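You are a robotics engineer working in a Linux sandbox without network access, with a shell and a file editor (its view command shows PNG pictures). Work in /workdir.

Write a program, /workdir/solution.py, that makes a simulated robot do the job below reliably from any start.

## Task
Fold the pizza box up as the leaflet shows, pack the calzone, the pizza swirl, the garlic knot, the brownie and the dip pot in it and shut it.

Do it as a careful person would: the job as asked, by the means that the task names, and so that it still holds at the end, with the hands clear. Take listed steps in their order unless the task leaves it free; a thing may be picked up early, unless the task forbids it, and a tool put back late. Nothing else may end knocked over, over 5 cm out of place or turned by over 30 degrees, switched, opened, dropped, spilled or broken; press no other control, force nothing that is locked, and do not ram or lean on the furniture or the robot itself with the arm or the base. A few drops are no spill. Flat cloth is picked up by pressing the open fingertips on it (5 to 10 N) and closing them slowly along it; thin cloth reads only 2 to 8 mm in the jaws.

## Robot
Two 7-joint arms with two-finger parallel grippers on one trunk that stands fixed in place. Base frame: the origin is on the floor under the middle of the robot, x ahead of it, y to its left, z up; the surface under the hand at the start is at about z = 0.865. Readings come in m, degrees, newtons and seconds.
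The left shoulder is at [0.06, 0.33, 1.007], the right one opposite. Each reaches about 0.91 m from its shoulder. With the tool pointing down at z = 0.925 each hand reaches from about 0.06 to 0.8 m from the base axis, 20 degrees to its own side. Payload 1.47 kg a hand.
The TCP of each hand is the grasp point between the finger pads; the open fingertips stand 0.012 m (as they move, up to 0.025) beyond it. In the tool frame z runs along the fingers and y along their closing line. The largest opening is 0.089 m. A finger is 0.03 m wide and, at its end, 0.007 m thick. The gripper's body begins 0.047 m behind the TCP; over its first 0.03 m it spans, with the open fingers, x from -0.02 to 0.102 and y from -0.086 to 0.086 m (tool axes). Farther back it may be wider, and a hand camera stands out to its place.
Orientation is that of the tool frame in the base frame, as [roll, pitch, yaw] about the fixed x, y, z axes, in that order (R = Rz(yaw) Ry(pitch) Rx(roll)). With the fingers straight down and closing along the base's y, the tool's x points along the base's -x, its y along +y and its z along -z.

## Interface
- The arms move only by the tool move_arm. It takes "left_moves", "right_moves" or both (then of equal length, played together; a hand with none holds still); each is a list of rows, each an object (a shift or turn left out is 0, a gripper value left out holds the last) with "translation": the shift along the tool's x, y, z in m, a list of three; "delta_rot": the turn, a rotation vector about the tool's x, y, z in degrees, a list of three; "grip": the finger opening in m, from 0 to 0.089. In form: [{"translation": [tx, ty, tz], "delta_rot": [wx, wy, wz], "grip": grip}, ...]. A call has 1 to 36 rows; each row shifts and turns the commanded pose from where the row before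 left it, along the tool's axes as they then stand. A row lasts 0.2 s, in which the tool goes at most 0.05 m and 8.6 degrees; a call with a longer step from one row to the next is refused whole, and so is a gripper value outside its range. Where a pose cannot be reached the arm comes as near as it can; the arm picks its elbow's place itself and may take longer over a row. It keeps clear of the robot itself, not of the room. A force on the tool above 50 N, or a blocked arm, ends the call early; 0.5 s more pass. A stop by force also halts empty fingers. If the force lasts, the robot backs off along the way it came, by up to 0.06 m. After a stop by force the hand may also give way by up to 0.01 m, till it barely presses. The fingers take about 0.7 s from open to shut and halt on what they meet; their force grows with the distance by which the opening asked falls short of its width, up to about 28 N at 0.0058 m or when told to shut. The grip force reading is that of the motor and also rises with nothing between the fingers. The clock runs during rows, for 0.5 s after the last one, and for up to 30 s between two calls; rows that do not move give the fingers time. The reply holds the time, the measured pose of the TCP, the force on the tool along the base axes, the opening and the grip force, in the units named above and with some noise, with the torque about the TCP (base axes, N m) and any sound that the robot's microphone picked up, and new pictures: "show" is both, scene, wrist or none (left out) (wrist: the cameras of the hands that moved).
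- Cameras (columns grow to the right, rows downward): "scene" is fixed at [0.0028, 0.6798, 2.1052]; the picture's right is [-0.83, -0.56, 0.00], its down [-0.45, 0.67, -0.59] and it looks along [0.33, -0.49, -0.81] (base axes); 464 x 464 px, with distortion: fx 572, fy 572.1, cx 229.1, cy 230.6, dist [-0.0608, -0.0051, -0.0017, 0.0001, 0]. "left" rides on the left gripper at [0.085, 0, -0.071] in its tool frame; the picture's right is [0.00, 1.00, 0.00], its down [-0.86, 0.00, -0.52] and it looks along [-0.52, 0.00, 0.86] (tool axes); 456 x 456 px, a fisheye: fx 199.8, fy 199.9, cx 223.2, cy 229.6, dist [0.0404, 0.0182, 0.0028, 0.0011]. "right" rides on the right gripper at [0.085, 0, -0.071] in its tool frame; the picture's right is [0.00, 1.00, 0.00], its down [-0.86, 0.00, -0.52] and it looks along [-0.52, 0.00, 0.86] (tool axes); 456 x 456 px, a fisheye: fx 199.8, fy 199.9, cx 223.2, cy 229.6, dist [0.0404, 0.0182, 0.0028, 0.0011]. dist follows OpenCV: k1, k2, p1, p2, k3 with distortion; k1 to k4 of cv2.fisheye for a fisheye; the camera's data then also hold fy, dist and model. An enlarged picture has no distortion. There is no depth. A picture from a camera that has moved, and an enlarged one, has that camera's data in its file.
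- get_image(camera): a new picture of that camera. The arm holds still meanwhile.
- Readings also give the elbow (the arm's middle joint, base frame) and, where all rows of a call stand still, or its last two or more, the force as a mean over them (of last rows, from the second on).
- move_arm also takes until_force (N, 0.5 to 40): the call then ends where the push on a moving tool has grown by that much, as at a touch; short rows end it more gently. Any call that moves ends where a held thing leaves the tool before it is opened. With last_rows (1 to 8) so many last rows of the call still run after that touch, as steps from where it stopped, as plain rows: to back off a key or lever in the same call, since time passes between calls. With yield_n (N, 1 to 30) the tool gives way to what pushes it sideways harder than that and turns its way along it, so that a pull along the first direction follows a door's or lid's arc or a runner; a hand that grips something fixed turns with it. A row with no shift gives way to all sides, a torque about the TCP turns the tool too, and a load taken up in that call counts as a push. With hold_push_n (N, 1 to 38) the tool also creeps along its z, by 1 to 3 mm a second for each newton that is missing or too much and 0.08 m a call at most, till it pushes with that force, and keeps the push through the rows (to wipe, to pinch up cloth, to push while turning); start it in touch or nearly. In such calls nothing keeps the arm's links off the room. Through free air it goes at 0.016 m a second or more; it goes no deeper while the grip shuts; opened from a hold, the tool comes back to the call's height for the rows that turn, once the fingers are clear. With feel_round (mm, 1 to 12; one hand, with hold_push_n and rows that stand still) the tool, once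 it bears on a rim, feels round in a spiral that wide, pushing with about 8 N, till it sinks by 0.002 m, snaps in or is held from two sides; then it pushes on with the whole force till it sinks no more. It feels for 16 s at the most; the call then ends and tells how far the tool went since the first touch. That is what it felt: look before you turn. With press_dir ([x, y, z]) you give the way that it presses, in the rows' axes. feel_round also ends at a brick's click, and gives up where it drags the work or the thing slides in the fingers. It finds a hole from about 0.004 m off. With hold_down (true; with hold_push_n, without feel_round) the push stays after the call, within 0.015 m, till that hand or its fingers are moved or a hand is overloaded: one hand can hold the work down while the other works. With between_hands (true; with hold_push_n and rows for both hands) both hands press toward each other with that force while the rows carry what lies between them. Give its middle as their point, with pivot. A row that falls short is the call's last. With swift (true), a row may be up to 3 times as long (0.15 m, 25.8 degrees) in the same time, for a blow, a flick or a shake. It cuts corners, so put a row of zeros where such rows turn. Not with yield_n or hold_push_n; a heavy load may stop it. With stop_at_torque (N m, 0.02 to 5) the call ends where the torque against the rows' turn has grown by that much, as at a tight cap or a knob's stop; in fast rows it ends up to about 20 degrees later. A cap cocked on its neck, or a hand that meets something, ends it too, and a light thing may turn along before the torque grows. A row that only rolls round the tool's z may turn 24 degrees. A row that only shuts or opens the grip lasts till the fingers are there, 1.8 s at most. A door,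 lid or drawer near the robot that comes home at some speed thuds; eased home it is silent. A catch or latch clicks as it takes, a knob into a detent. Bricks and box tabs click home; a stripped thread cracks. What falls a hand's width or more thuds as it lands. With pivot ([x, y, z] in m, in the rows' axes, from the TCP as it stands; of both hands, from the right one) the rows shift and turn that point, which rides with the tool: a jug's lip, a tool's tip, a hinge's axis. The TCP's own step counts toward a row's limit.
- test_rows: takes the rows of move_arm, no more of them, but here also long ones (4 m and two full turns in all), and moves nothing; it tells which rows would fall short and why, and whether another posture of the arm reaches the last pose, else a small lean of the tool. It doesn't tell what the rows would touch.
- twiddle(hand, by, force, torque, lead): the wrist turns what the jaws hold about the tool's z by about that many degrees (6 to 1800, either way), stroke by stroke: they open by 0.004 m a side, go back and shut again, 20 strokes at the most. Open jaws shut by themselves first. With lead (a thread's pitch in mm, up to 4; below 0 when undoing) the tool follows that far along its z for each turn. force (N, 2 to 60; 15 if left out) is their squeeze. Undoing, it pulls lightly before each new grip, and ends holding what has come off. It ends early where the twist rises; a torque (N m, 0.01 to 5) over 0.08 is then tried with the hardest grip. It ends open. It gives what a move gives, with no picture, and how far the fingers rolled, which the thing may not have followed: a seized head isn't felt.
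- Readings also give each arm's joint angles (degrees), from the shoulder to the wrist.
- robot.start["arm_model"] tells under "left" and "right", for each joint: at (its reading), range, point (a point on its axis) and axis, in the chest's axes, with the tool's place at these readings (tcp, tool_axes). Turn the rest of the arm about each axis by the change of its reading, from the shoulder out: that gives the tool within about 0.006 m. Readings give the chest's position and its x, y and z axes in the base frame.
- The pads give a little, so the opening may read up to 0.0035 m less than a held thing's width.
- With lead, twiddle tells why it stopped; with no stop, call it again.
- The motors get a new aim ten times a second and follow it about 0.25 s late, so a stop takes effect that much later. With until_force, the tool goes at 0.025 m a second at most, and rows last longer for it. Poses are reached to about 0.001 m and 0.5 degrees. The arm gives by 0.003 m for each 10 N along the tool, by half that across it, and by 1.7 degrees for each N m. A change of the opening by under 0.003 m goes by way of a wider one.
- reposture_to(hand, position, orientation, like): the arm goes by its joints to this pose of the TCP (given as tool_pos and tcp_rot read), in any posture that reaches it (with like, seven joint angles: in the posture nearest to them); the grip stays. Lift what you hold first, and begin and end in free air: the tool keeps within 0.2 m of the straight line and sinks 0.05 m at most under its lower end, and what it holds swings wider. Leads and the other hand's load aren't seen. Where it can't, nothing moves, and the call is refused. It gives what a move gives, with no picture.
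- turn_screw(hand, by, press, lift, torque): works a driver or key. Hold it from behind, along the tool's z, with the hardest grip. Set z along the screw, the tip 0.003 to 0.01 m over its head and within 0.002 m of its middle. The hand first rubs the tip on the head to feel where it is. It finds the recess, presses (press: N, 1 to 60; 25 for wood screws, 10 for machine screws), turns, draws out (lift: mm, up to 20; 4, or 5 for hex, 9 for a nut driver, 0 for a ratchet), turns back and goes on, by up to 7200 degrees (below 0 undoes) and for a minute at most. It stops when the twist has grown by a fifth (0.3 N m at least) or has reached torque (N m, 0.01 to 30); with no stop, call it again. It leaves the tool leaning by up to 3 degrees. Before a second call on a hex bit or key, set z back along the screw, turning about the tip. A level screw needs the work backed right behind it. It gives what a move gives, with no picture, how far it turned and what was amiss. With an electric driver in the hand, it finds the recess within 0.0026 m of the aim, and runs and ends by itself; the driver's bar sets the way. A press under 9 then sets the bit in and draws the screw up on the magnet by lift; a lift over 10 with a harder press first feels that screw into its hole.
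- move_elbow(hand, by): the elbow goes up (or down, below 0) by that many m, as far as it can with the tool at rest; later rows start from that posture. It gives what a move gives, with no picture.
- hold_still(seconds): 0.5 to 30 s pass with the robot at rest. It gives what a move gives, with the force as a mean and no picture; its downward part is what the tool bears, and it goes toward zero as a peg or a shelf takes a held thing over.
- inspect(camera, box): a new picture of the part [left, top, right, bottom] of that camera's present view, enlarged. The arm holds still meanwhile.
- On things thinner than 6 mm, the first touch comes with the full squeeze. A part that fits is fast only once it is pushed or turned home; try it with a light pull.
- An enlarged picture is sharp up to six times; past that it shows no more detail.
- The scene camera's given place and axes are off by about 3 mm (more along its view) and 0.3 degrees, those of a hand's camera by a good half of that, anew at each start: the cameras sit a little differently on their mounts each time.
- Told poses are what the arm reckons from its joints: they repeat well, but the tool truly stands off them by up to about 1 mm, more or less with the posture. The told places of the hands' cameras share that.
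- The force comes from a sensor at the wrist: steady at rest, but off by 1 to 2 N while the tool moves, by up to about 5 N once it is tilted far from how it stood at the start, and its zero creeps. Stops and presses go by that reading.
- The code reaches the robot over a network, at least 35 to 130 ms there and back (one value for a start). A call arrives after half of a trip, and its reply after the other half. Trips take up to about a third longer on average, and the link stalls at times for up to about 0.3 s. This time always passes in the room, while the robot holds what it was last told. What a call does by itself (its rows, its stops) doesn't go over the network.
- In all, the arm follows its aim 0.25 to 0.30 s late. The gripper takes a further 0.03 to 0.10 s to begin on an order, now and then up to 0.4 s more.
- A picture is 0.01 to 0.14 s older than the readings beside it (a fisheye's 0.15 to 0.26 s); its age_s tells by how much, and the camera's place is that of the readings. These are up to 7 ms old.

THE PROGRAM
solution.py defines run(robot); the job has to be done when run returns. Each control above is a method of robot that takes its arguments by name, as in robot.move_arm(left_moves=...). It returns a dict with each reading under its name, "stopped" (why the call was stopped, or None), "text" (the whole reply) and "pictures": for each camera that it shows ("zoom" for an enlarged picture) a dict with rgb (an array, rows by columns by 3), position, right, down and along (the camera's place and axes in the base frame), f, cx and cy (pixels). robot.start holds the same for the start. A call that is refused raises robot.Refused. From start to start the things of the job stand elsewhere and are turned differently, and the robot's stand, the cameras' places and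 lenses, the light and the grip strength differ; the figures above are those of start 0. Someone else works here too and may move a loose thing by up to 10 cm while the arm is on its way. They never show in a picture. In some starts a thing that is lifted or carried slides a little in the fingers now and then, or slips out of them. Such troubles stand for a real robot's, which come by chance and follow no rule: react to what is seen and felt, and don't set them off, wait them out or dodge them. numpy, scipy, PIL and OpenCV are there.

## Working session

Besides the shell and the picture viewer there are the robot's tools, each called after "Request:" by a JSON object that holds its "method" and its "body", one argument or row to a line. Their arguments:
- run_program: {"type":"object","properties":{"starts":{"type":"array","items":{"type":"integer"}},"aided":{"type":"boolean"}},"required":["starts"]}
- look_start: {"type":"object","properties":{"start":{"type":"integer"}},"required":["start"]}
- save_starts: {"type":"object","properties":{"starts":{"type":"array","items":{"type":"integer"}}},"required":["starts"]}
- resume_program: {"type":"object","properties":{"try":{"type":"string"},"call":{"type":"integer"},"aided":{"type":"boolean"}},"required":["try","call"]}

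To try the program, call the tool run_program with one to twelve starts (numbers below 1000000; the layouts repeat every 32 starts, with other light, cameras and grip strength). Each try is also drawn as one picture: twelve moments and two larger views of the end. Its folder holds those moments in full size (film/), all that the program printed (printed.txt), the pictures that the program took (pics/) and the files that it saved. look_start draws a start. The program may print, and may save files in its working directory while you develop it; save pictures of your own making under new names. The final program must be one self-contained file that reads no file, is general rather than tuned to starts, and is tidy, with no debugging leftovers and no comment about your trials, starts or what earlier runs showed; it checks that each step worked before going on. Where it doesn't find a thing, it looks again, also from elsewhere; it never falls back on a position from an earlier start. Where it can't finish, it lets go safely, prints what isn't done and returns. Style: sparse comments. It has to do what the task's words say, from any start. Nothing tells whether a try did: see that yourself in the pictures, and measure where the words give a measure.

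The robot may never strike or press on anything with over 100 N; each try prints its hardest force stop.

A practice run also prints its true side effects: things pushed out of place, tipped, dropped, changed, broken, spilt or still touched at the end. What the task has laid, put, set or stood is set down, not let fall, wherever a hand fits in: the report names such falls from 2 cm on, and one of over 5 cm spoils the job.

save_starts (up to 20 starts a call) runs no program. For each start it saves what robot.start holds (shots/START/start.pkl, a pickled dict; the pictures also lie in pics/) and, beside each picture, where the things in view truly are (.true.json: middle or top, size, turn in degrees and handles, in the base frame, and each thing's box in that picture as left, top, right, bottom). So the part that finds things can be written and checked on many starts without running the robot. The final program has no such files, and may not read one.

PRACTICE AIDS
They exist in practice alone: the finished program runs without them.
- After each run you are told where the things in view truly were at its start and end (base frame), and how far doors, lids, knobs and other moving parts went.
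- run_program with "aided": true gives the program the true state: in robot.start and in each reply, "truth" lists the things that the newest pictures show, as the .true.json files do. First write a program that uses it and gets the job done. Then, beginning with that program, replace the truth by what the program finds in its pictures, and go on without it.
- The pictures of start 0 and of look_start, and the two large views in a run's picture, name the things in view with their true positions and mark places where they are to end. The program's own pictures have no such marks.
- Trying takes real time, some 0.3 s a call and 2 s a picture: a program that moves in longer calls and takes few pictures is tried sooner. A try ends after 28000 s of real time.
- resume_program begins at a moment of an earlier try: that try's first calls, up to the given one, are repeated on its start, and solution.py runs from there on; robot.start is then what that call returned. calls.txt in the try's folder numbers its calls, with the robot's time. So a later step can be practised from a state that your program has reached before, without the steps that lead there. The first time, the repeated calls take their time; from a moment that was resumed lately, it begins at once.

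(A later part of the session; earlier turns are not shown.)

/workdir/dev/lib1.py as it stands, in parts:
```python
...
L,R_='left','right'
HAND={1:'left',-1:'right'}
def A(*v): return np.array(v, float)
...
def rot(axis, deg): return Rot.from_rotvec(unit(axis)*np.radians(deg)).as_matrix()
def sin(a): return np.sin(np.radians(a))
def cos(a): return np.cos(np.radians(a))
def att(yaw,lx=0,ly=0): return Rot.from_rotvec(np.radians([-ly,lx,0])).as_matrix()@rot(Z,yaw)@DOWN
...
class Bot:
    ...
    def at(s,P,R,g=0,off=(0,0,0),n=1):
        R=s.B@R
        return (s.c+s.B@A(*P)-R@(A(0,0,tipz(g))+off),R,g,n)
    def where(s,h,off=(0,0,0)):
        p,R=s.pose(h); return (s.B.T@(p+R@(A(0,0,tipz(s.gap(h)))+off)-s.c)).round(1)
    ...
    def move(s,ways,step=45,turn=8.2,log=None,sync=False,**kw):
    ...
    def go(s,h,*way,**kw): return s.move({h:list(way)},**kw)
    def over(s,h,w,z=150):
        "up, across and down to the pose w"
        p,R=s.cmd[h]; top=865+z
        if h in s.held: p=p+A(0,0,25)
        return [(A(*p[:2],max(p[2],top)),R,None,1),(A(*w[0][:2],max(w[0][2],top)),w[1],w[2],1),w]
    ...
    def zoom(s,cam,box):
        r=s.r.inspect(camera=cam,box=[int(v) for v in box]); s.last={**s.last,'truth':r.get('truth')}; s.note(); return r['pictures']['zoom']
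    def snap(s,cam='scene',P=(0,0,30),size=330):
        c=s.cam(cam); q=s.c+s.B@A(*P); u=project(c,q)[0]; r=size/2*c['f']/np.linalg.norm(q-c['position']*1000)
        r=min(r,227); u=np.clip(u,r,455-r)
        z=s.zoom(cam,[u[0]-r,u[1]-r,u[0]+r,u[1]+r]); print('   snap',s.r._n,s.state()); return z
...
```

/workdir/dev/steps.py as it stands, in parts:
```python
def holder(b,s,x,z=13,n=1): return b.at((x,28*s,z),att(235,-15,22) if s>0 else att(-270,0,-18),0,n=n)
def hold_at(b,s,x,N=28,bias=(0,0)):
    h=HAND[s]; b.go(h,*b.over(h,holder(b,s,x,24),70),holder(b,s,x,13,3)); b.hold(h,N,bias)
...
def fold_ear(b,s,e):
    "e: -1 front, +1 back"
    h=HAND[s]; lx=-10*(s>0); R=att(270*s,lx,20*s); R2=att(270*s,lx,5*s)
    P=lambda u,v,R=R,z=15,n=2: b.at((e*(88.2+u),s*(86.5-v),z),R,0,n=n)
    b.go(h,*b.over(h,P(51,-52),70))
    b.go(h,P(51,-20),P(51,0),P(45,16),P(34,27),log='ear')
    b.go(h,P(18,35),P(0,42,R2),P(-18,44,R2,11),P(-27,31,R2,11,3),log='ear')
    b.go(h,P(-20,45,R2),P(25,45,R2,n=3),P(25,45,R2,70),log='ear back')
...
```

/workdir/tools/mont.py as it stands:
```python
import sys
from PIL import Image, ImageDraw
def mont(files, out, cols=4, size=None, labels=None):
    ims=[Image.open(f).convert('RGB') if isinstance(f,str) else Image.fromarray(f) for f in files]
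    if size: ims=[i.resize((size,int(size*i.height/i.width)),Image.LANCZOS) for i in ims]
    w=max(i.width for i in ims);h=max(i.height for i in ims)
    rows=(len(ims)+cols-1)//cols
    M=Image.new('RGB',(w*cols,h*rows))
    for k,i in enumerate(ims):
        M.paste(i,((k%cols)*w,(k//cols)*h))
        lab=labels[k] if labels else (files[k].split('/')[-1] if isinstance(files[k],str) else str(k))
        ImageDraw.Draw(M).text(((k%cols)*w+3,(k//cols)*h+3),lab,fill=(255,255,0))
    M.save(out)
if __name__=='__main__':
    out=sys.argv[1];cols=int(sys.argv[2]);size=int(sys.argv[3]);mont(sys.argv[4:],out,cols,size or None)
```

Request:
{"method": "resume_program", "body": {
  "try": "019_start0",
  "call": 32,
  "aided": true
}}

```text
start 0: the program ran to its end; ended at 134 s after 35 calls; force stops 0; side effects: pizza is still touched; picture: runs/022_start0/film.png
truly, at the start (base frame, m): pizza box middle [0.454, -0.167, 0.866], turned -86.0 degrees; calzone middle [0.4, 0.377, 0.888], turned 11.0 degrees; pizza box inside top [0.456, -0.167, 0.868], turned -86.0 degrees; pizza swirl middle [0.459, 0.229, 0.886], turned -79.0 degrees; garlic knot middle [0.377, 0.221, 0.888], turned -79.0 degrees; brownie middle [0.368, 0.299, 0.887], turned -79.0 degrees; dip pot middle [0.45, 0.308, 0.888], turned -79.0 degrees; serving board middle [0.408, 0.303, 0.871], turned -83.0 degrees; pizza box left side middle [0.446, -0.056, 0.866], turned to 0.0 degrees (shut 90.0, open 0.0); pizza box left front ear middle [0.329, -0.065, 0.866], turned to -0.0 degrees (shut 90.0, open 0.0); pizza box front wall middle [0.339, -0.175, 0.866], turned to -0.0 degrees (shut 90.0, open 0.0); pizza box wall top middle [0.311, -0.177, 0.866], turned to -0.0 degrees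 (shut 90.0, open 0.0); pizza box inner wall middle [0.285, -0.179, 0.866], turned to -0.0 degrees (shut 90.0, open 0.0); pizza box left back ear middle [0.561, -0.048, 0.866], turned to 0.0 degrees (shut 90.0, open 0.0); pizza box back wall middle [0.57, -0.159, 0.866], turned to -0.0 degrees (shut 90.0, open 0.0); slice of bread middle [0.645, 0.24, 0.893], turned -80.0 degrees
truly, at the end (base frame, m): pizza box middle [0.452, -0.165, 0.866], turned -86.0 degrees; calzone middle [0.4, 0.377, 0.888], turned 11.0 degrees; pizza box inside top [0.454, -0.164, 0.868], turned -86.0 degrees; pizza swirl middle [0.459, 0.229, 0.886], turned -79.0 degrees; garlic knot middle [0.377, 0.221, 0.888], turned -79.0 degrees; brownie middle [0.368, 0.299, 0.887], turned -79.0 degrees; dip pot middle [0.45, 0.308, 0.888], turned -79.0 degrees; pizza box right back ear middle [0.551, -0.229, 0.899], turned to 76.3 degrees (shut 90.0, open 0.0); pizza box right side middle [0.459, -0.26, 0.889], turned to 67.8 degrees (shut 90.0, open 0.0); pizza box back wall middle [0.567, -0.157, 0.866], turned to 0.2 degrees (shut 90.0, open 0.0); pizza box inner wall middle [0.331, -0.173, 0.938], turned to 1.3 degrees (shut 90.0, open 0.0); pizza box left front ear middle [0.353, -0.102, 0.9], turned to 77.8 degrees (shut 90.0, open 0.0); pizza box left back ear middle [0.54, -0.087, 0.899], turned to 78.7 degrees (shut 90.0, open 0.0); pizza box wall top middle [0.335, -0.173, 0.911], turned to 23.1 degrees (shut 90.0, open 0.0); pizza box front wall middle [0.348, -0.172, 0.887], turned to 58.2 degrees (shut 90.0, open 0.0); pizza box left side middle [0.445, -0.069, 0.889], turned to 67.7 degrees (shut 90.0, open 0.0)
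truly, parts that move: pizza box left side turns from 90 (shut) to 0 (open) degrees: 0 at the start, 0 to 81.3 on the way, 67.7 at the end; pizza box left front ear turns from 90 (shut) to 0 (open) degrees: -0 at the start, -15.6 to 153.5 on the way, 77.8 at the end; pizza box front wall turns from 90 (shut) to 0 (open) degrees: -0 at the start, -0 to 101 on the way, 58.2 at the end; pizza box wall top turns from 90 (shut) to 0 (open) degrees: -0 at the start, -0.3 to 45.1 on the way, 23.1 at the end; pizza box inner wall turns from 90 (shut) to 0 (open) degrees: -0 at the start, -0.8 to 13.1 on the way, 1.3 at the end; pizza box left back ear turns from 90 (shut) to 0 (open) degrees: 0 at the start, -15.7 to 154.4 on the way, 78.7 at the end; pizza box back wall turns from 90 (shut) to 0 (open) degrees: -0 at the start, -0 to 0.2 on the way, 0.2 at the end; pizza box right side turns from 90 (shut) to 0 (open) degrees: 70.5 at the start, 66.1 to 70.5 on the way, 67.8 at the end
#23 t116 (-92, 84, 50) l at[-117.1   -2.4   88.2] err[-0.3 -0.3 -1.4] F[-2.   0.4  0. ] g49.6 gf0.1 oF[-0.  1. 22.] Rs70 LF97 RF97 LB79 RB76 fw93 wt7 iw6 box1,-1,0 y4 t0
#24 t117 (-80, 82, 50) l at[-105.6   -2.2   86.4] err[-0.7 -0.1 -1.2] F[-2.6 -0.6 -0.2] g49.6 gf0.1 oF[-0.  1. 22.] Rs70 LF108 RF109 LB79 RB76 fw96 wt10 iw8 box1,-1,0 y4 t0
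#25 t118 (-68, 74, 50) l at[-92.3  -2.7  80.1] err[ 0.5 -0.5  0.4] F[-1.7  0.3  4. ] g50.0 gf0.1 oF[-0.  1. 21.] Rs69 LF115 RF116 LB79 RB76 fw98 wt18 iw13 box1,-1,0 y4 t0
#26 t120 (-60, 63, 46) l at[-81.8  -3.4  71.4] err[ 0.9 -1.3  2.5] F[-1.4 -1.1  4.6] g47.1 gf0.0 oF[-0.  1. 21.] Rs68 LF119 RF120 LB79 RB76 fw99 wt26 iw13 box1,-1,0 y4 t0
#27 t121 (-56, 52, 42) l at[-75.7  -3.5  61.3] err[ 1.  -1.3  3.3] F[-0.7 -1.   5.7] g44.1 gf0.6 oF[-0.  1. 22.] Rs66 LF119 RF120 LB79 RB76 fw100 wt34 iw12 box1,-1,0 y4 t0
#28 t123 (-56, 42, 38) l at[-73.   -3.5  51.7] err[ 1.6 -1.4  3.7] F[-0.3 -1.2  6.3] g40.5 gf1.1 oF[-0.  1. 21.] Rs66 LF122 RF122 LB79 RB76 fw100 wt37 iw12 box1,-1,0 y4 t0
#29 t125 (-59, 33, 35) l at[-72.8  -3.6  44.2] err[ 3.3 -1.5  5.3] F[ 0.5 -1.   7.8] g38.0 gf1.2 oF[-0.  1. 21.] Rs66 LF122 RF122 LB79 RB76 fw100 wt38 iw11 box1,-1,0 y4 t0
#30 t126 (-65, 26, 29) l at[-75.6  -4.2  41.1] err[ 3.5 -2.   9.2] F[ 0.1 -0.8 13.7] g31.2 gf4.0 oF[ 0.  1. 21.] Rs66 LF125 RF125 LB79 RB76 fw100 wt41 iw11 box1,-1,0 y4 t0
   !! 31 stopped in row 4 (left hand): the held thing left the tool; the commanded pose is now the measured one
#31 t128 (-73, 22, 21) l at[-77.3  -4.2  40. ] err[0. 0. 0.] F[-1.8 -0.3  2.8] g27.9 gf19.9 oF[-0.  1. 22.] Rs66 LF128 RF128 LB79 RB76 fw101 wt44 iw9 box1,-1,0 y4 t0
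   !! 32 stopped in row 4 (left hand): the held thing left the tool; the commanded pose is now the measured one
#32 t129 (-82, 22, 11) l at[-78.2  -3.6  40.4] err[0. 0. 0.] F[-1.   0.1  2.3] g27.9 gf19.9 oF[ 0.  1. 22.] Rs67 LF126 RF126 LB79 RB76 fw100 wt44 iw9 box1,-1,0 y4 t0
   !! 33 stopped in row 4 (left hand): the held thing left the tool; the commanded pose is now the measured one
#33 t131 (-88, 22, 0) l at[-79.8  -3.7  40.2] err[0. 0. 0.] F[-1.  -0.5  2.3] g27.9 gf19.7 oF[ 0.  1. 22.] Rs68 LF125 RF125 LB79 RB76 fw100 wt45 iw9 box1,-1,0 y4 t0
   snap 34 Rs68 LF125 RF125 LB79 RB76 fw100 wt45 iw9 box1,-1,0 y4 t0
#35 t134 open l at[-87.1  45.8 125.5] err[ 1.  -0.1 -0.2] F[ 0.1 -0.3 -0.1] g40.5 gf0.1 oF[-0.  1. 22.] Ls68 Rs68 LF78 LB79 RB76 fw58 wt23 iw1 box1,-1,0 y4 t0
   snap 36 Ls68 Rs68 LF78 LB79 RB76 fw58 wt23 iw1 box1,-1,0 y4 t0
```

```bash
cd /workdir; ./last 14 200
```

```text
runs/022_start0
#4 t83 ear l at[122.4  60.1  15.2] err[0.1 0.6 0.2] F[ 1.2 -0.1  0.3] g0.0 gf19.8 oF[-2.  1. 17.] Ls81 Rs70 RF78 LB65 RB76 box0,0,0 y4 t0
#5 t85 ear l at[61.6 55.6 11.2] err[0.3 0.  0.1] F[ 0.  -0.8 -0.3] g0.0 gf19.3 oF[-2.  1. 17.] Ls74 Rs70 LF-16 RF78 LB154 RB76 box0,0,0 y4 t0
#6 t87 ear back l at[113.1  42.4  69.7] err[-0.1  0.8 -0.3] F[-0.2 -0.1 -0.4] g0.0 gf19.3 oF[-2.  1. 17.] Ls74 Rs70 RF78 LB79 RB76 box0,0,0 y4 t0
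#8 t92 ear l at[-122.1   59.    13.8] err[ 0.  -0.5 -1.2] F[-0.9  0.3 -0.3] g0.0 gf19.6 oF[-2.  1. 17.] Ls75 Rs70 LF59 RF78 RB76 box0,0,0 y4 t0
#9 t94 ear l at[-60.9  55.1  10.7] err[ 0.1 -0.5 -0.4] F[-0.3 -0.9 -0.2] g0.0 gf19.3 oF[-2.  1. 17.] Ls70 Rs70 LF154 RF78 RB76 box0,0,0 y4 t0
#10 t96 ear back l at[-113.2   41.2   69.2] err[-0.2 -0.4 -0.9] F[-0.2  0.   0.1] g0.0 gf19.8 oF[-2.  1. 16.] Rs70 LF78 RF78 LB79 RB76 box0,0,0 y4 t0
hold right [ 48.4 -28.    6.3] [ 0.6  1.8 17.7] elbow [0.1221, -0.3201, 1.298] 
frame [ 451. -164.  865.] 4.0
#15 t104 front l at[-234.5   -4.4  -25.1] err[-0.2 -0.7 -1.9] F[-0.2 -0.1  0.2] g49.6 gf0.1 oF[-1.  1. 22.] Ls70 Rs70 RF78 LB79 RB76 box0,0,0 y4 t0
#16 t106 push l at[-224.7   -5.2  -24.9] err[-3.5 -1.4 -1.6] F[-5.5  1.2  1. ] g49.2 gf0.1 oF[-1.  1. 22.] Ls70 Rs70 RF78 LB79 RB76 box-0,-1,0 y4 t0
#17 t108 16 l at[-221.6   -4.9    0.5] err[-3.9 -1.2 -2.5] F[-4.8  0.1  0.1] g49.2 gf0.2 oF[-0.  1. 21.] Ls70 Rs70 RF78 LB79 RB76 fw9 wt6 iw5 box1,-1,0 y4 t0
#18 t110 46 l at[-195.5   -5.1   44.9] err[-3.5 -1.4 -0.6] F[-5.1  1.1  2.6] g49.6 gf0.1 oF[ 0.  1. 21.] Rs70 LF78 RF78 LB79 RB76 fw33 wt12 iw11 box1,-1,0 y4 t0
#19 t112 70 l at[-158.8   -3.8   64.5] err[-0.4 -0.1 -1.9] F[-1.9  0.5  0.2] g49.6 gf0.1 oF[-0.  2. 21.] Rs70 LF78 RF79 LB79 RB76 fw64 wt8 iw7 box1,-1,0 y4 t0
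#20 t114 90 l at[-134.2   -2.1   78.1] err[-1.   0.4 -1.3] F[-1.6 -0.2  0.1] g49.6 gf0.2 oF[-0.  1. 22.] Rs70 LF87 RF87 LB79 RB76 fw84 wt6 iw5 box1,-1,0 y4 t0
```

```bash
cd /workdir; d=$(ls -d runs/* | tail -1); ls $d/pics $d/film; python3 tools/mont.py view/a.png 2 550 $(ls $d/pics/*zoom.png | tail -3) $d/pics/*right.png
```

```text
runs/022_start0/film:
00_76s.png
01_83s.png
02_90s.png
03_90s.png
04_97s.png
05_104s.png
06_111s.png
07_114s.png
08_121s.png
09_121s.png
10_129s.png
11_134s.png

runs/022_start0/pics:
061_right.json
061_right.png
070_scene.json
070_scene.png
071_zoom.json
071_zoom.png
085_zoom.json
085_zoom.png
087_zoom.json
087_zoom.png
```

View /workdir/view/a.png

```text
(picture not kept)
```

```bash
cd /workdir; grep -n "" runs/022_start0/calls.txt | sed -n 48,56p; cat > dev/e3.py <<'E'
def run(robot):
    b=Bot(robot,(A(451,-164,865),rot(Z,4)))
    h=L;R=att(270,0,22); print(b.where(L))
    b.zoom(L,[100,100,356,356])
    for x,z,g in((-92,84,50),(-80,82,50),(-68,74,50),(-60,63,46),(-56,52,42)):
        b.go(h,b.at((x,12,z),R,g,(15.2,g/2,0),4),log=(x,z,g)); b.zoom(L,[100,100,356,356])
        print([(t['name'][10:],(b.B.T@(A(*t['centre'])*1000-b.c)).round(0)) for t in b.last['truth'] if 'wall' in t['name']])
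E
./mk dev/lib1.py dev/steps.py dev/e3.py; python3 -c "import solution"
```

```text
48:48 107.9 s move_arm
49:49 110.5 s move_arm
50:50 112.5 s move_arm
51:51 114.1 s move_arm
52:52 114.2 s get_image
53:53 114.2 s inspect
54:54 115.7 s move_arm
55:55 117.1 s move_arm
56:56 118.5 s move_arm
```

Request:
{"method": "resume_program", "body": {
  "try": "022_start0",
  "call": 51,
  "aided": true
}}

```text
start 0: the program ran to its end; ended at 122 s after 11 calls; force stops 0; side effects: pizza is still touched; pizza inner is still touched; picture: runs/023_start0/film.png
truly, at the start (base frame, m): pizza box middle [0.454, -0.167, 0.866], turned -86.0 degrees; calzone middle [0.4, 0.377, 0.888], turned 11.0 degrees; pizza box inside top [0.456, -0.167, 0.868], turned -86.0 degrees; pizza swirl middle [0.459, 0.229, 0.886], turned -79.0 degrees; garlic knot middle [0.377, 0.221, 0.888], turned -79.0 degrees; brownie middle [0.368, 0.299, 0.887], turned -79.0 degrees; dip pot middle [0.45, 0.308, 0.888], turned -79.0 degrees; serving board middle [0.408, 0.303, 0.871], turned -83.0 degrees; pizza box left side middle [0.446, -0.056, 0.866], turned to 0.0 degrees (shut 90.0, open 0.0); pizza box left front ear middle [0.329, -0.065, 0.866], turned to -0.0 degrees (shut 90.0, open 0.0); pizza box front wall middle [0.339, -0.175, 0.866], turned to -0.0 degrees (shut 90.0, open 0.0); pizza box wall top middle [0.311, -0.177, 0.866], turned to -0.0 degrees (shut 90.0, open 0.0); pizza box inner wall middle [0.285, -0.179, 0.866], turned to -0.0 degrees (shut 90.0, open 0.0); pizza box left back ear middle [0.561, -0.048, 0.866], turned to 0.0 degrees (shut 90.0, open 0.0); pizza box back wall middle [0.57, -0.159, 0.866], turned to -0.0 degrees (shut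 90.0, open 0.0); slice of bread middle [0.645, 0.24, 0.893], turned -80.0 degrees
truly, at the end (base frame, m): pizza box middle [0.452, -0.165, 0.866], turned -86.0 degrees; calzone middle [0.4, 0.377, 0.888], turned 11.0 degrees; pizza box inside top [0.454, -0.164, 0.868], turned -86.0 degrees; pizza swirl middle [0.459, 0.229, 0.886], turned -79.0 degrees; garlic knot middle [0.377, 0.221, 0.888], turned -79.0 degrees; brownie middle [0.368, 0.299, 0.887], turned -79.0 degrees; dip pot middle [0.45, 0.308, 0.888], turned -79.0 degrees; pizza box inner wall middle [0.393, -0.169, 0.932], turned to 12.2 degrees (shut 90.0, open 0.0); pizza box wall top middle [0.371, -0.17, 0.916], turned to 33.3 degrees (shut 90.0, open 0.0); pizza box front wall middle [0.365, -0.171, 0.89], turned to 99.6 degrees (shut 90.0, open 0.0); pizza box right back ear middle [0.551, -0.23, 0.899], turned to 76.3 degrees (shut 90.0, open 0.0); pizza box right side middle [0.459, -0.261, 0.889], turned to 66.2 degrees (shut 90.0, open 0.0); pizza box back wall middle [0.567, -0.157, 0.866], turned to 0.1 degrees (shut 90.0, open 0.0); pizza box left front ear middle [0.373, -0.097, 0.899], turned to 118.9 degrees (shut 90.0, open 0.0); pizza box right front ear middle [0.383, -0.242, 0.899], turned to 119.3 degrees (shut 90.0, open 0.0); pizza box left back ear middle [0.54, -0.086, 0.899], turned to 78.7 degrees (shut 90.0, open 0.0)
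truly, parts that move: pizza box left side turns from 90 (shut) to 0 (open) degrees: 0 at the start, 0 to 81.3 on the way, 69.5 at the end; pizza box left front ear turns from 90 (shut) to 0 (open) degrees: -0 at the start, -15.6 to 153.5 on the way, 118.9 at the end; pizza box front wall turns from 90 (shut) to 0 (open) degrees: -0 at the start, -0 to 99.6 on the way, 99.6 at the end; pizza box wall top turns from 90 (shut) to 0 (open) degrees: -0 at the start, -0.3 to 33.3 on the way, 33.3 at the end; pizza box inner wall turns from 90 (shut) to 0 (open) degrees: -0 at the start, -0.8 to 13.1 on the way, 12.2 at the end; pizza box left back ear turns from 90 (shut) to 0 (open) degrees: 0 at the start, -15.7 to 154.4 on the way, 78.7 at the end; pizza box back wall turns from 90 (shut) to 0 (open) degrees: -0 at the start, -0 to 0.2 on the way, 0.1 at the end; pizza box right side turns from 90 (shut) to 0 (open) degrees: 70.5 at the start, 66.2 to 70.5 on the way, 66.2 at the end
[-134.2   -2.3   78.2]
#3 t116 (-92, 84, 50) l at[-117.2   -1.7   89.6] err[-0.2  0.3 -0. ] F[-1.9  0.3  0.3] g49.6 gf0.0 oF[ 0.  1. 21.] Rs70 LF96 RF96 LB79 RB76 fw92 wt7 iw6 box1,-1,0 y4 t0
[('inner wall', array([-81.,  -0.,  79.])), ('wall top', array([-88.,  -1.,  53.])), ('back wall', array([116.,  -0.,   1.])), ('front wall', array([-90.,  -1.,  26.]))]
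#5 t117 (-80, 82, 50) l at[-104.8   -2.1   87.4] err[ 0.2 -0.1 -0.2] F[-2.4 -0.   0.5] g49.6 gf0.1 oF[-0.  1. 21.] Rs70 LF108 RF110 LB79 RB76 fw96 wt10 iw8 box1,-1,0 y4 t0
[('inner wall', array([-73.,  -1.,  77.])), ('wall top', array([-84.,  -1.,  53.])), ('back wall', array([116.,  -0.,   1.])), ('front wall', array([-88.,  -1.,  26.]))]
#7 t119 (-68, 74, 50) l at[-92.2  -2.8  81.4] err[ 0.7 -0.7  1.8] F[-1.7  0.5  3.5] g50.0 gf0.0 oF[-0.  1. 21.] Rs69 LF115 RF116 LB79 RB76 fw98 wt18 iw13 box1,-1,0 y4 t0
[('inner wall', array([-66.,  -0.,  74.])), ('wall top', array([-82.,  -0.,  52.])), ('front wall', array([-87.,  -1.,  25.])), ('back wall', array([116.,  -1.,   1.]))]
#9 t120 (-60, 63, 46) l at[-82.   -3.4  72.1] err[ 0.9 -1.3  3.2] F[-1.4 -0.9  4.9] g47.1 gf0.9 oF[-0.  1. 21.] Rs68 LF119 RF119 LB79 RB76 fw99 wt25 iw13 box1,-1,0 y4 t0
[('inner wall', array([-62.,  -1.,  71.])), ('wall top', array([-81.,  -0.,  52.])), ('front wall', array([-87.,  -1.,  25.])), ('back wall', array([116.,  -1.,   1.]))]
#11 t122 (-56, 52, 42) l at[-75.2  -3.5  62. ] err[ 1.7 -1.5  4.1] F[-0.6 -1.   5.7] g44.1 gf0.5 oF[-0.  1. 22.] Rs66 LF119 RF119 LB79 RB76 fw100 wt33 iw12 box1,-1,0 y4 t0
[('inner wall', array([-58.,  -1.,  67.])), ('wall top', array([-80.,  -0.,  51.])), ('front wall', array([-86.,  -1.,  25.])), ('back wall', array([116.,  -1.,   1.]))]
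```

```bash
cd /workdir; ./last 0
```

```text
runs/023_start0
```

View /workdir/view/a.png

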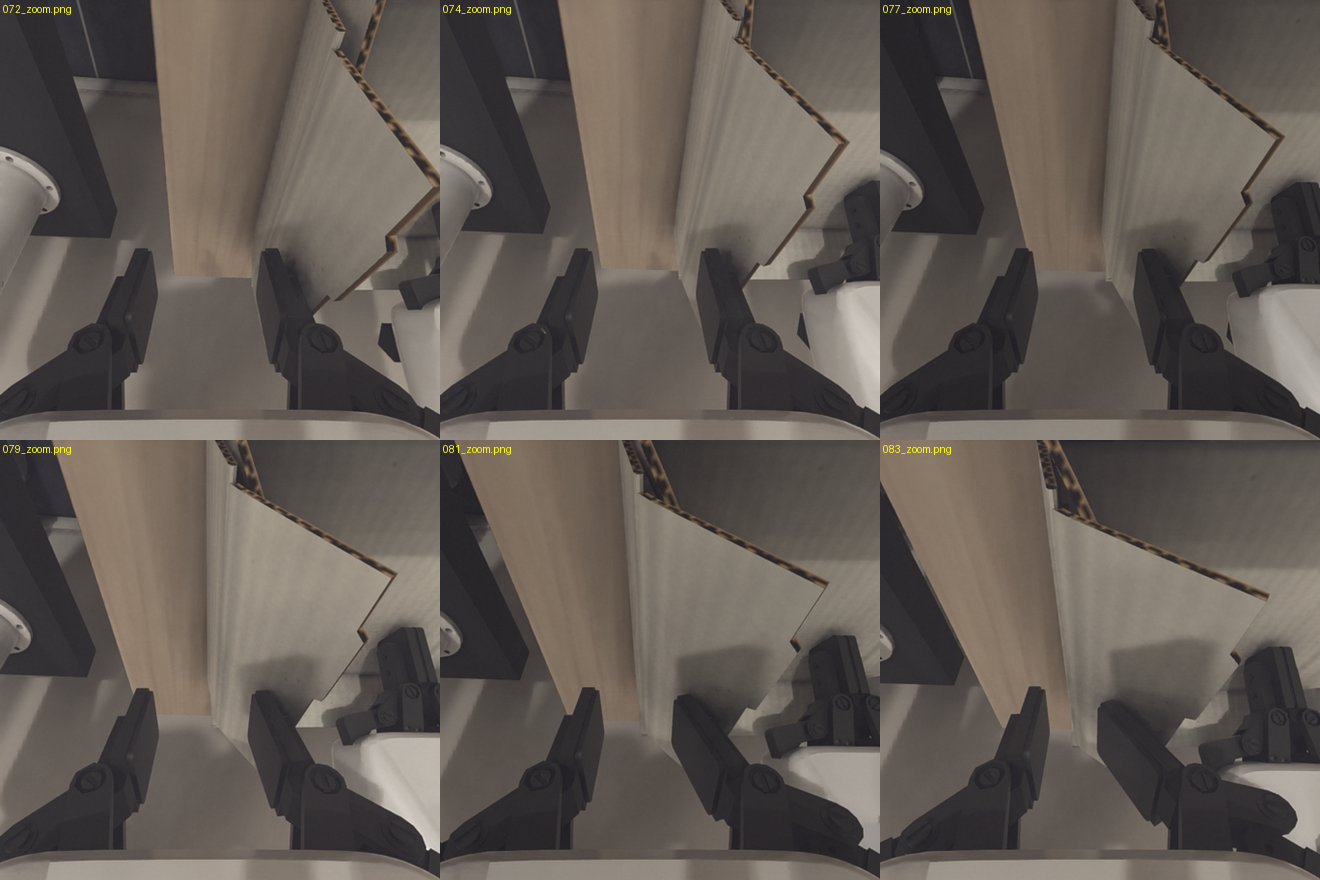

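```bash
cd /workdir
cat > dev/e3.py <<'E'
def run(robot):
    b=Bot(robot); s=-1;x=0
    b.move({L:b.over(L,holder(b,1,0,100),200),R_:b.over(R_,b.at((0,-160,100),att(-270),0),200)})
    hold_at(b,1,0,28,(0,-.15))
    h=HAND[s]; off=(-15.2,0,0); lx=-10*(s>0); R=att(270*s,lx,0)
    P=lambda y,z,n=1,R=R: b.at((x,s*y,z),R,0,off,n)
    b.go(h,*b.over(h,P(141,20),100),P(141,6,3))
    b.go(h,P(141,-10),until_force=3,step=2); z=b.where(h,off)[2]; print('table',z)
    b.go(h,P(125,z,8),*[P(86.5+38.5*cos(a),z+38.5*sin(a),2) for a in range(6,61,6)],log='lift')
    arc=lambda a,r:(86.5+r*cos(a)+1.5*sin(a),1.5+r*sin(a)-1.5*cos(a))
    b.go(h,P(102,38,2),P(92,39,2))
    def back(): b.go(h,*[P(*arc(a,41),2) for a in range(150,60,-10)],log='   rest')
    def fore(d):
        y,z=arc(150,41)
        b.go(h,*[P(*arc(a,41),1) for a in range(100,151,10)],P(y+d*.2,z-d,4),log=f'over{d}')
    fore(5); back()
    fore(5); back()
    fore(5); robot.hold_still(seconds=10); back()
    fore(12); back()
    fore(19); back()
    fore(19); robot.hold_still(seconds=10);back()
    b.go(h,P(*arc(70,41)),P(120,70)); b.snap()
    fold_ear(b,-1,-1);fold_ear(b,-1,1)
    b.go(h,*b.over(h,P(110,35),70),P(88,35,4),log='nudge');b.go(h,P(110,35,8),log='rest')
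E
./mk dev/lib1.py dev/steps.py dev/e3.py; python3 -c "import solution"
```

```text
(no output)
```

Request:
{"method": "run_program", "body": {
  "starts": [0],
  "aided": true
}}

```text
start 0: the program ran to its end; ended at 109 s after 33 calls; force stops 0; side effects: pizza is still touched; picture: runs/024_start0/film.png
truly, at the start (base frame, m): pizza box middle [0.454, -0.167, 0.866], turned -86.0 degrees; calzone middle [0.4, 0.377, 0.888], turned 11.0 degrees; pizza box inside top [0.456, -0.167, 0.868], turned -86.0 degrees; pizza swirl middle [0.459, 0.229, 0.886], turned -79.0 degrees; garlic knot middle [0.377, 0.221, 0.888], turned -79.0 degrees; brownie middle [0.368, 0.299, 0.887], turned -79.0 degrees; dip pot middle [0.45, 0.308, 0.888], turned -79.0 degrees; serving board middle [0.408, 0.303, 0.871], turned -83.0 degrees; pizza box left side middle [0.446, -0.056, 0.866], turned to 0.0 degrees (shut 90.0, open 0.0); pizza box left front ear middle [0.329, -0.065, 0.866], turned to -0.0 degrees (shut 90.0, open 0.0); pizza box front wall middle [0.339, -0.175, 0.866], turned to -0.0 degrees (shut 90.0, open 0.0); pizza box wall top middle [0.311, -0.177, 0.866], turned to -0.0 degrees (shut 90.0, open 0.0); pizza box inner wall middle [0.285, -0.179, 0.866], turned to -0.0 degrees (shut 90.0, open 0.0); pizza box left back ear middle [0.561, -0.048, 0.866], turned to 0.0 degrees (shut 90.0, open 0.0); pizza box back wall middle [0.57, -0.159, 0.866], turned to -0.0 degrees (shut 90.0, open 0.0); slice of bread middle [0.645, 0.24, 0.893], turned -80.0 degrees
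truly, at the end (base frame, m): pizza box middle [0.458, -0.167, 0.866], turned -83.0 degrees; calzone middle [0.4, 0.377, 0.888], turned 11.0 degrees; pizza box inside top [0.46, -0.166, 0.868], turned -83.0 degrees; pizza swirl middle [0.459, 0.229, 0.886], turned -79.0 degrees; garlic knot middle [0.377, 0.221, 0.888], turned -79.0 degrees; brownie middle [0.368, 0.299, 0.887], turned -79.0 degrees; dip pot middle [0.45, 0.308, 0.888], turned -79.0 degrees; pizza box right side middle [0.468, -0.252, 0.891], turned to 89.9 degrees (shut 90.0, open 0.0); pizza box left side middle [0.445, -0.057, 0.867], turned to 0.3 degrees (shut 90.0, open 0.0); pizza box right front ear middle [0.368, -0.236, 0.891], turned to 71.3 degrees (shut 90.0, open 0.0); pizza box front wall middle [0.343, -0.18, 0.867], turned to 0.0 degrees (shut 90.0, open 0.0); pizza box right back ear middle [0.556, -0.215, 0.89], turned to 83.2 degrees (shut 90.0, open 0.0); pizza box back wall middle [0.573, -0.153, 0.866], turned to 0.1 degrees (shut 90.0, open 0.0); pizza box left front ear middle [0.329, -0.07, 0.867], turned to 0.0 degrees (shut 90.0, open 0.0); pizza box wall top middle [0.316, -0.183, 0.867], turned to -0.0 degrees (shut 90.0, open 0.0); pizza box left back ear middle [0.56, -0.043, 0.867], turned to 0.3 degrees (shut 90.0, open 0.0)
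truly, parts that move: pizza box left side turns from 90 (shut) to 0 (open) degrees: 0 at the start, 0 to 0.3 on the way, 0.3 at the end; pizza box left front ear turns from 90 (shut) to 0 (open) degrees: -0 at the start, -0 to -0 on the way, 0 at the end; pizza box front wall turns from 90 (shut) to 0 (open) degrees: -0 at the start, -0 to -0 on the way, 0 at the end; pizza box wall top turns from 90 (shut) to 0 (open) degrees: -0 at the start, -0 to -0 on the way, -0 at the end; pizza box inner wall turns from 90 (shut) to 0 (open) degrees: -0 at the start, -0 to 0.8 on the way, 0.8 at the end; pizza box left back ear turns from 90 (shut) to 0 (open) degrees: 0 at the start, 0 to 0.3 on the way, 0.3 at the end; pizza box back wall turns from 90 (shut) to 0 (open) degrees: -0 at the start, -0 to 0.1 on the way, 0.1 at the end; pizza box right side turns from 90 (shut) to 0 (open) degrees: 0 at the start, 0 to 160.2 on the way, 89.9 at the end
11 t32 over5 r at[  0.5 -67.6  25. ] err[0.5 0.2 6.7] F[-4.6 -3.  13. ] g0.0 gf21.8 oF[-1.  6. 30.] Rs145 RF-24 RB-24 box1,1,0 y4 t0
#12 t36    rest r at[   0.5 -117.5   39.9] err[ 0.5 -0.4  0.4] F[ 0.2  0.1 -0.1] g0.0 gf22.5 oF[-1.  6. 30.] Rs81 RF-9 RB-9 box1,1,0 y4 t0
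#13 t39 over5 r at[  0.8 -67.2  25. ] err[0.8 0.6 6.7] F[-4.1 -2.6 12.3] g0.0 gf22.1 oF[-1.  6. 30.] Rs146 RF-26 RB-26 box1,1,0 y4 t0
#15 t54    rest r at[   0.2 -117.3   39.5] err[ 0.2 -0.2 -0. ] F[-0.1  0.2  0. ] g0.0 gf22.4 oF[-1.  6. 30.] Rs88 RF-14 RB-14 box1,1,0 y4 t0
#16 t56 over12 r at[  2.7 -67.9  21.4] err[ 2.6  1.3 10.1] F[-5.3 -1.3 18.4] g0.0 gf22.1 oF[-0.  5. 30.] Rs150 RF-37 RB-37 box1,1,0 y4 t0
#17 t61    rest r at[   0.4 -117.3   40. ] err[ 0.4 -0.2  0.5] F[-0.1  0.3 -0.2] g0.0 gf23.2 oF[-1.  6. 30.] Rs88 RF-19 RB-19 box1,1,0 y4 t0
#18 t63 over19 r at[  4.  -67.8  16.5] err[ 3.7  2.6 12.2] F[-2.9  1.8 20.4] g0.0 gf21.9 oF[-0.  5. 30.] Rs156 RF-59 RB-59 box1,1,0 y4 t0
#19 t68    rest r at[   0.4 -117.4   38.7] err[ 0.4 -0.3 -0.8] F[0.1 0.1 0.2] g0.0 gf23.0 oF[-1.  5. 30.] Rs90 RF-33 RB-33 box1,1,0 y4 t0
#20 t70 over19 r at[  3.4 -67.4  14.5] err[ 3.1  3.1 10.2] F[-2.8  2.7 17.6] g0.0 gf21.9 oF[ 0.  5. 29.] Rs160 RF-74 RB-74 box1,1,0 y4 t0
#22 t85    rest r at[   0.3 -117.5   38.7] err[ 0.3 -0.4 -0.8] F[ 0.2  0.5 -0.3] g0.0 gf22.7 oF[-0.  5. 29.] Rs96 RF-43 RB-44 box1,-0,0 y4 t0
   snap 24 Rs96 RF-43 RB-44 box1,-0,0 y4 t0
#26 t90 ear r at[-122.3  -59.    13.9] err[-0.1  0.5 -1.1] F[-1.7  0.4 -0.1] g0.0 gf22.7 oF[ 6.  2. 27.] Rs88 RF52 box8,0,0 y8 t0
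#27 t93 ear r at[-61.  -55.9  10. ] err[ 0.2 -0.4 -1. ] F[-0.5  0.8 -0.2] g0.0 gf22.5 oF[ 5.  2. 27.] Rs85 RF141 box8,0,0 y8 t0
#28 t95 ear back r at[-113.6  -41.9   69. ] err[-0.4 -0.4 -1. ] F[ 0.2  0.1 -0.2] g0.0 gf22.6 oF[ 6.  1. 27.] Rs85 RF71 box8,0,0 y8 t0
#30 t100 ear r at[122.9 -59.6  15.2] err[ 0.7 -0.2  0.1] F[ 0.9 -0.5  0. ] g0.0 gf22.5 oF[ 5.  2. 28.] Rs92 RF71 RB68 box7,1,0 y8 t0
#31 t102 ear r at[ 61.9 -56.   10.9] err[ 0.7 -0.4 -0.1] F[ 0.3  0.5 -0.1] g0.0 gf22.4 oF[ 2.  3. 29.] Rs85 RF71 RB163 box4,1,0 y7 t0
#32 t104 ear back r at[114.  -42.   69.6] err[ 0.8 -0.4 -0.4] F[ 0.2 -0.   0.2] g0.0 gf22.8 oF[ 2.  3. 28.] Rs85 RF71 RB83 box4,1,0 y7 t0
#33 t107 nudge r at[   0.9 -103.5   34.6] err[ 1.  -0.2 -0.4] F[-0.2 -0.4 -0.1] g0.0 gf22.2 oF[ 2.  3. 29.] Rs90 RF71 RB83 box4,1,0 y7 t0
#34 t109 rest r at[   1.2 -125.5   34.8] err[ 1.2 -0.3 -0.2] F[ 0.2  0.3 -0.3] g0.0 gf22.7 oF[ 2.  3. 29.] Rs90 RF71 RB83 box4,-0,0 y7 t0
```

```bash
cd /workdir; ls; ls runs | tail -5
```

```text
__pycache__
dev
last
mk
pics
runs
shots
solution.py
start0
tools
view
020_start0
021_start0
022_start0
023_start0
024_start0
```

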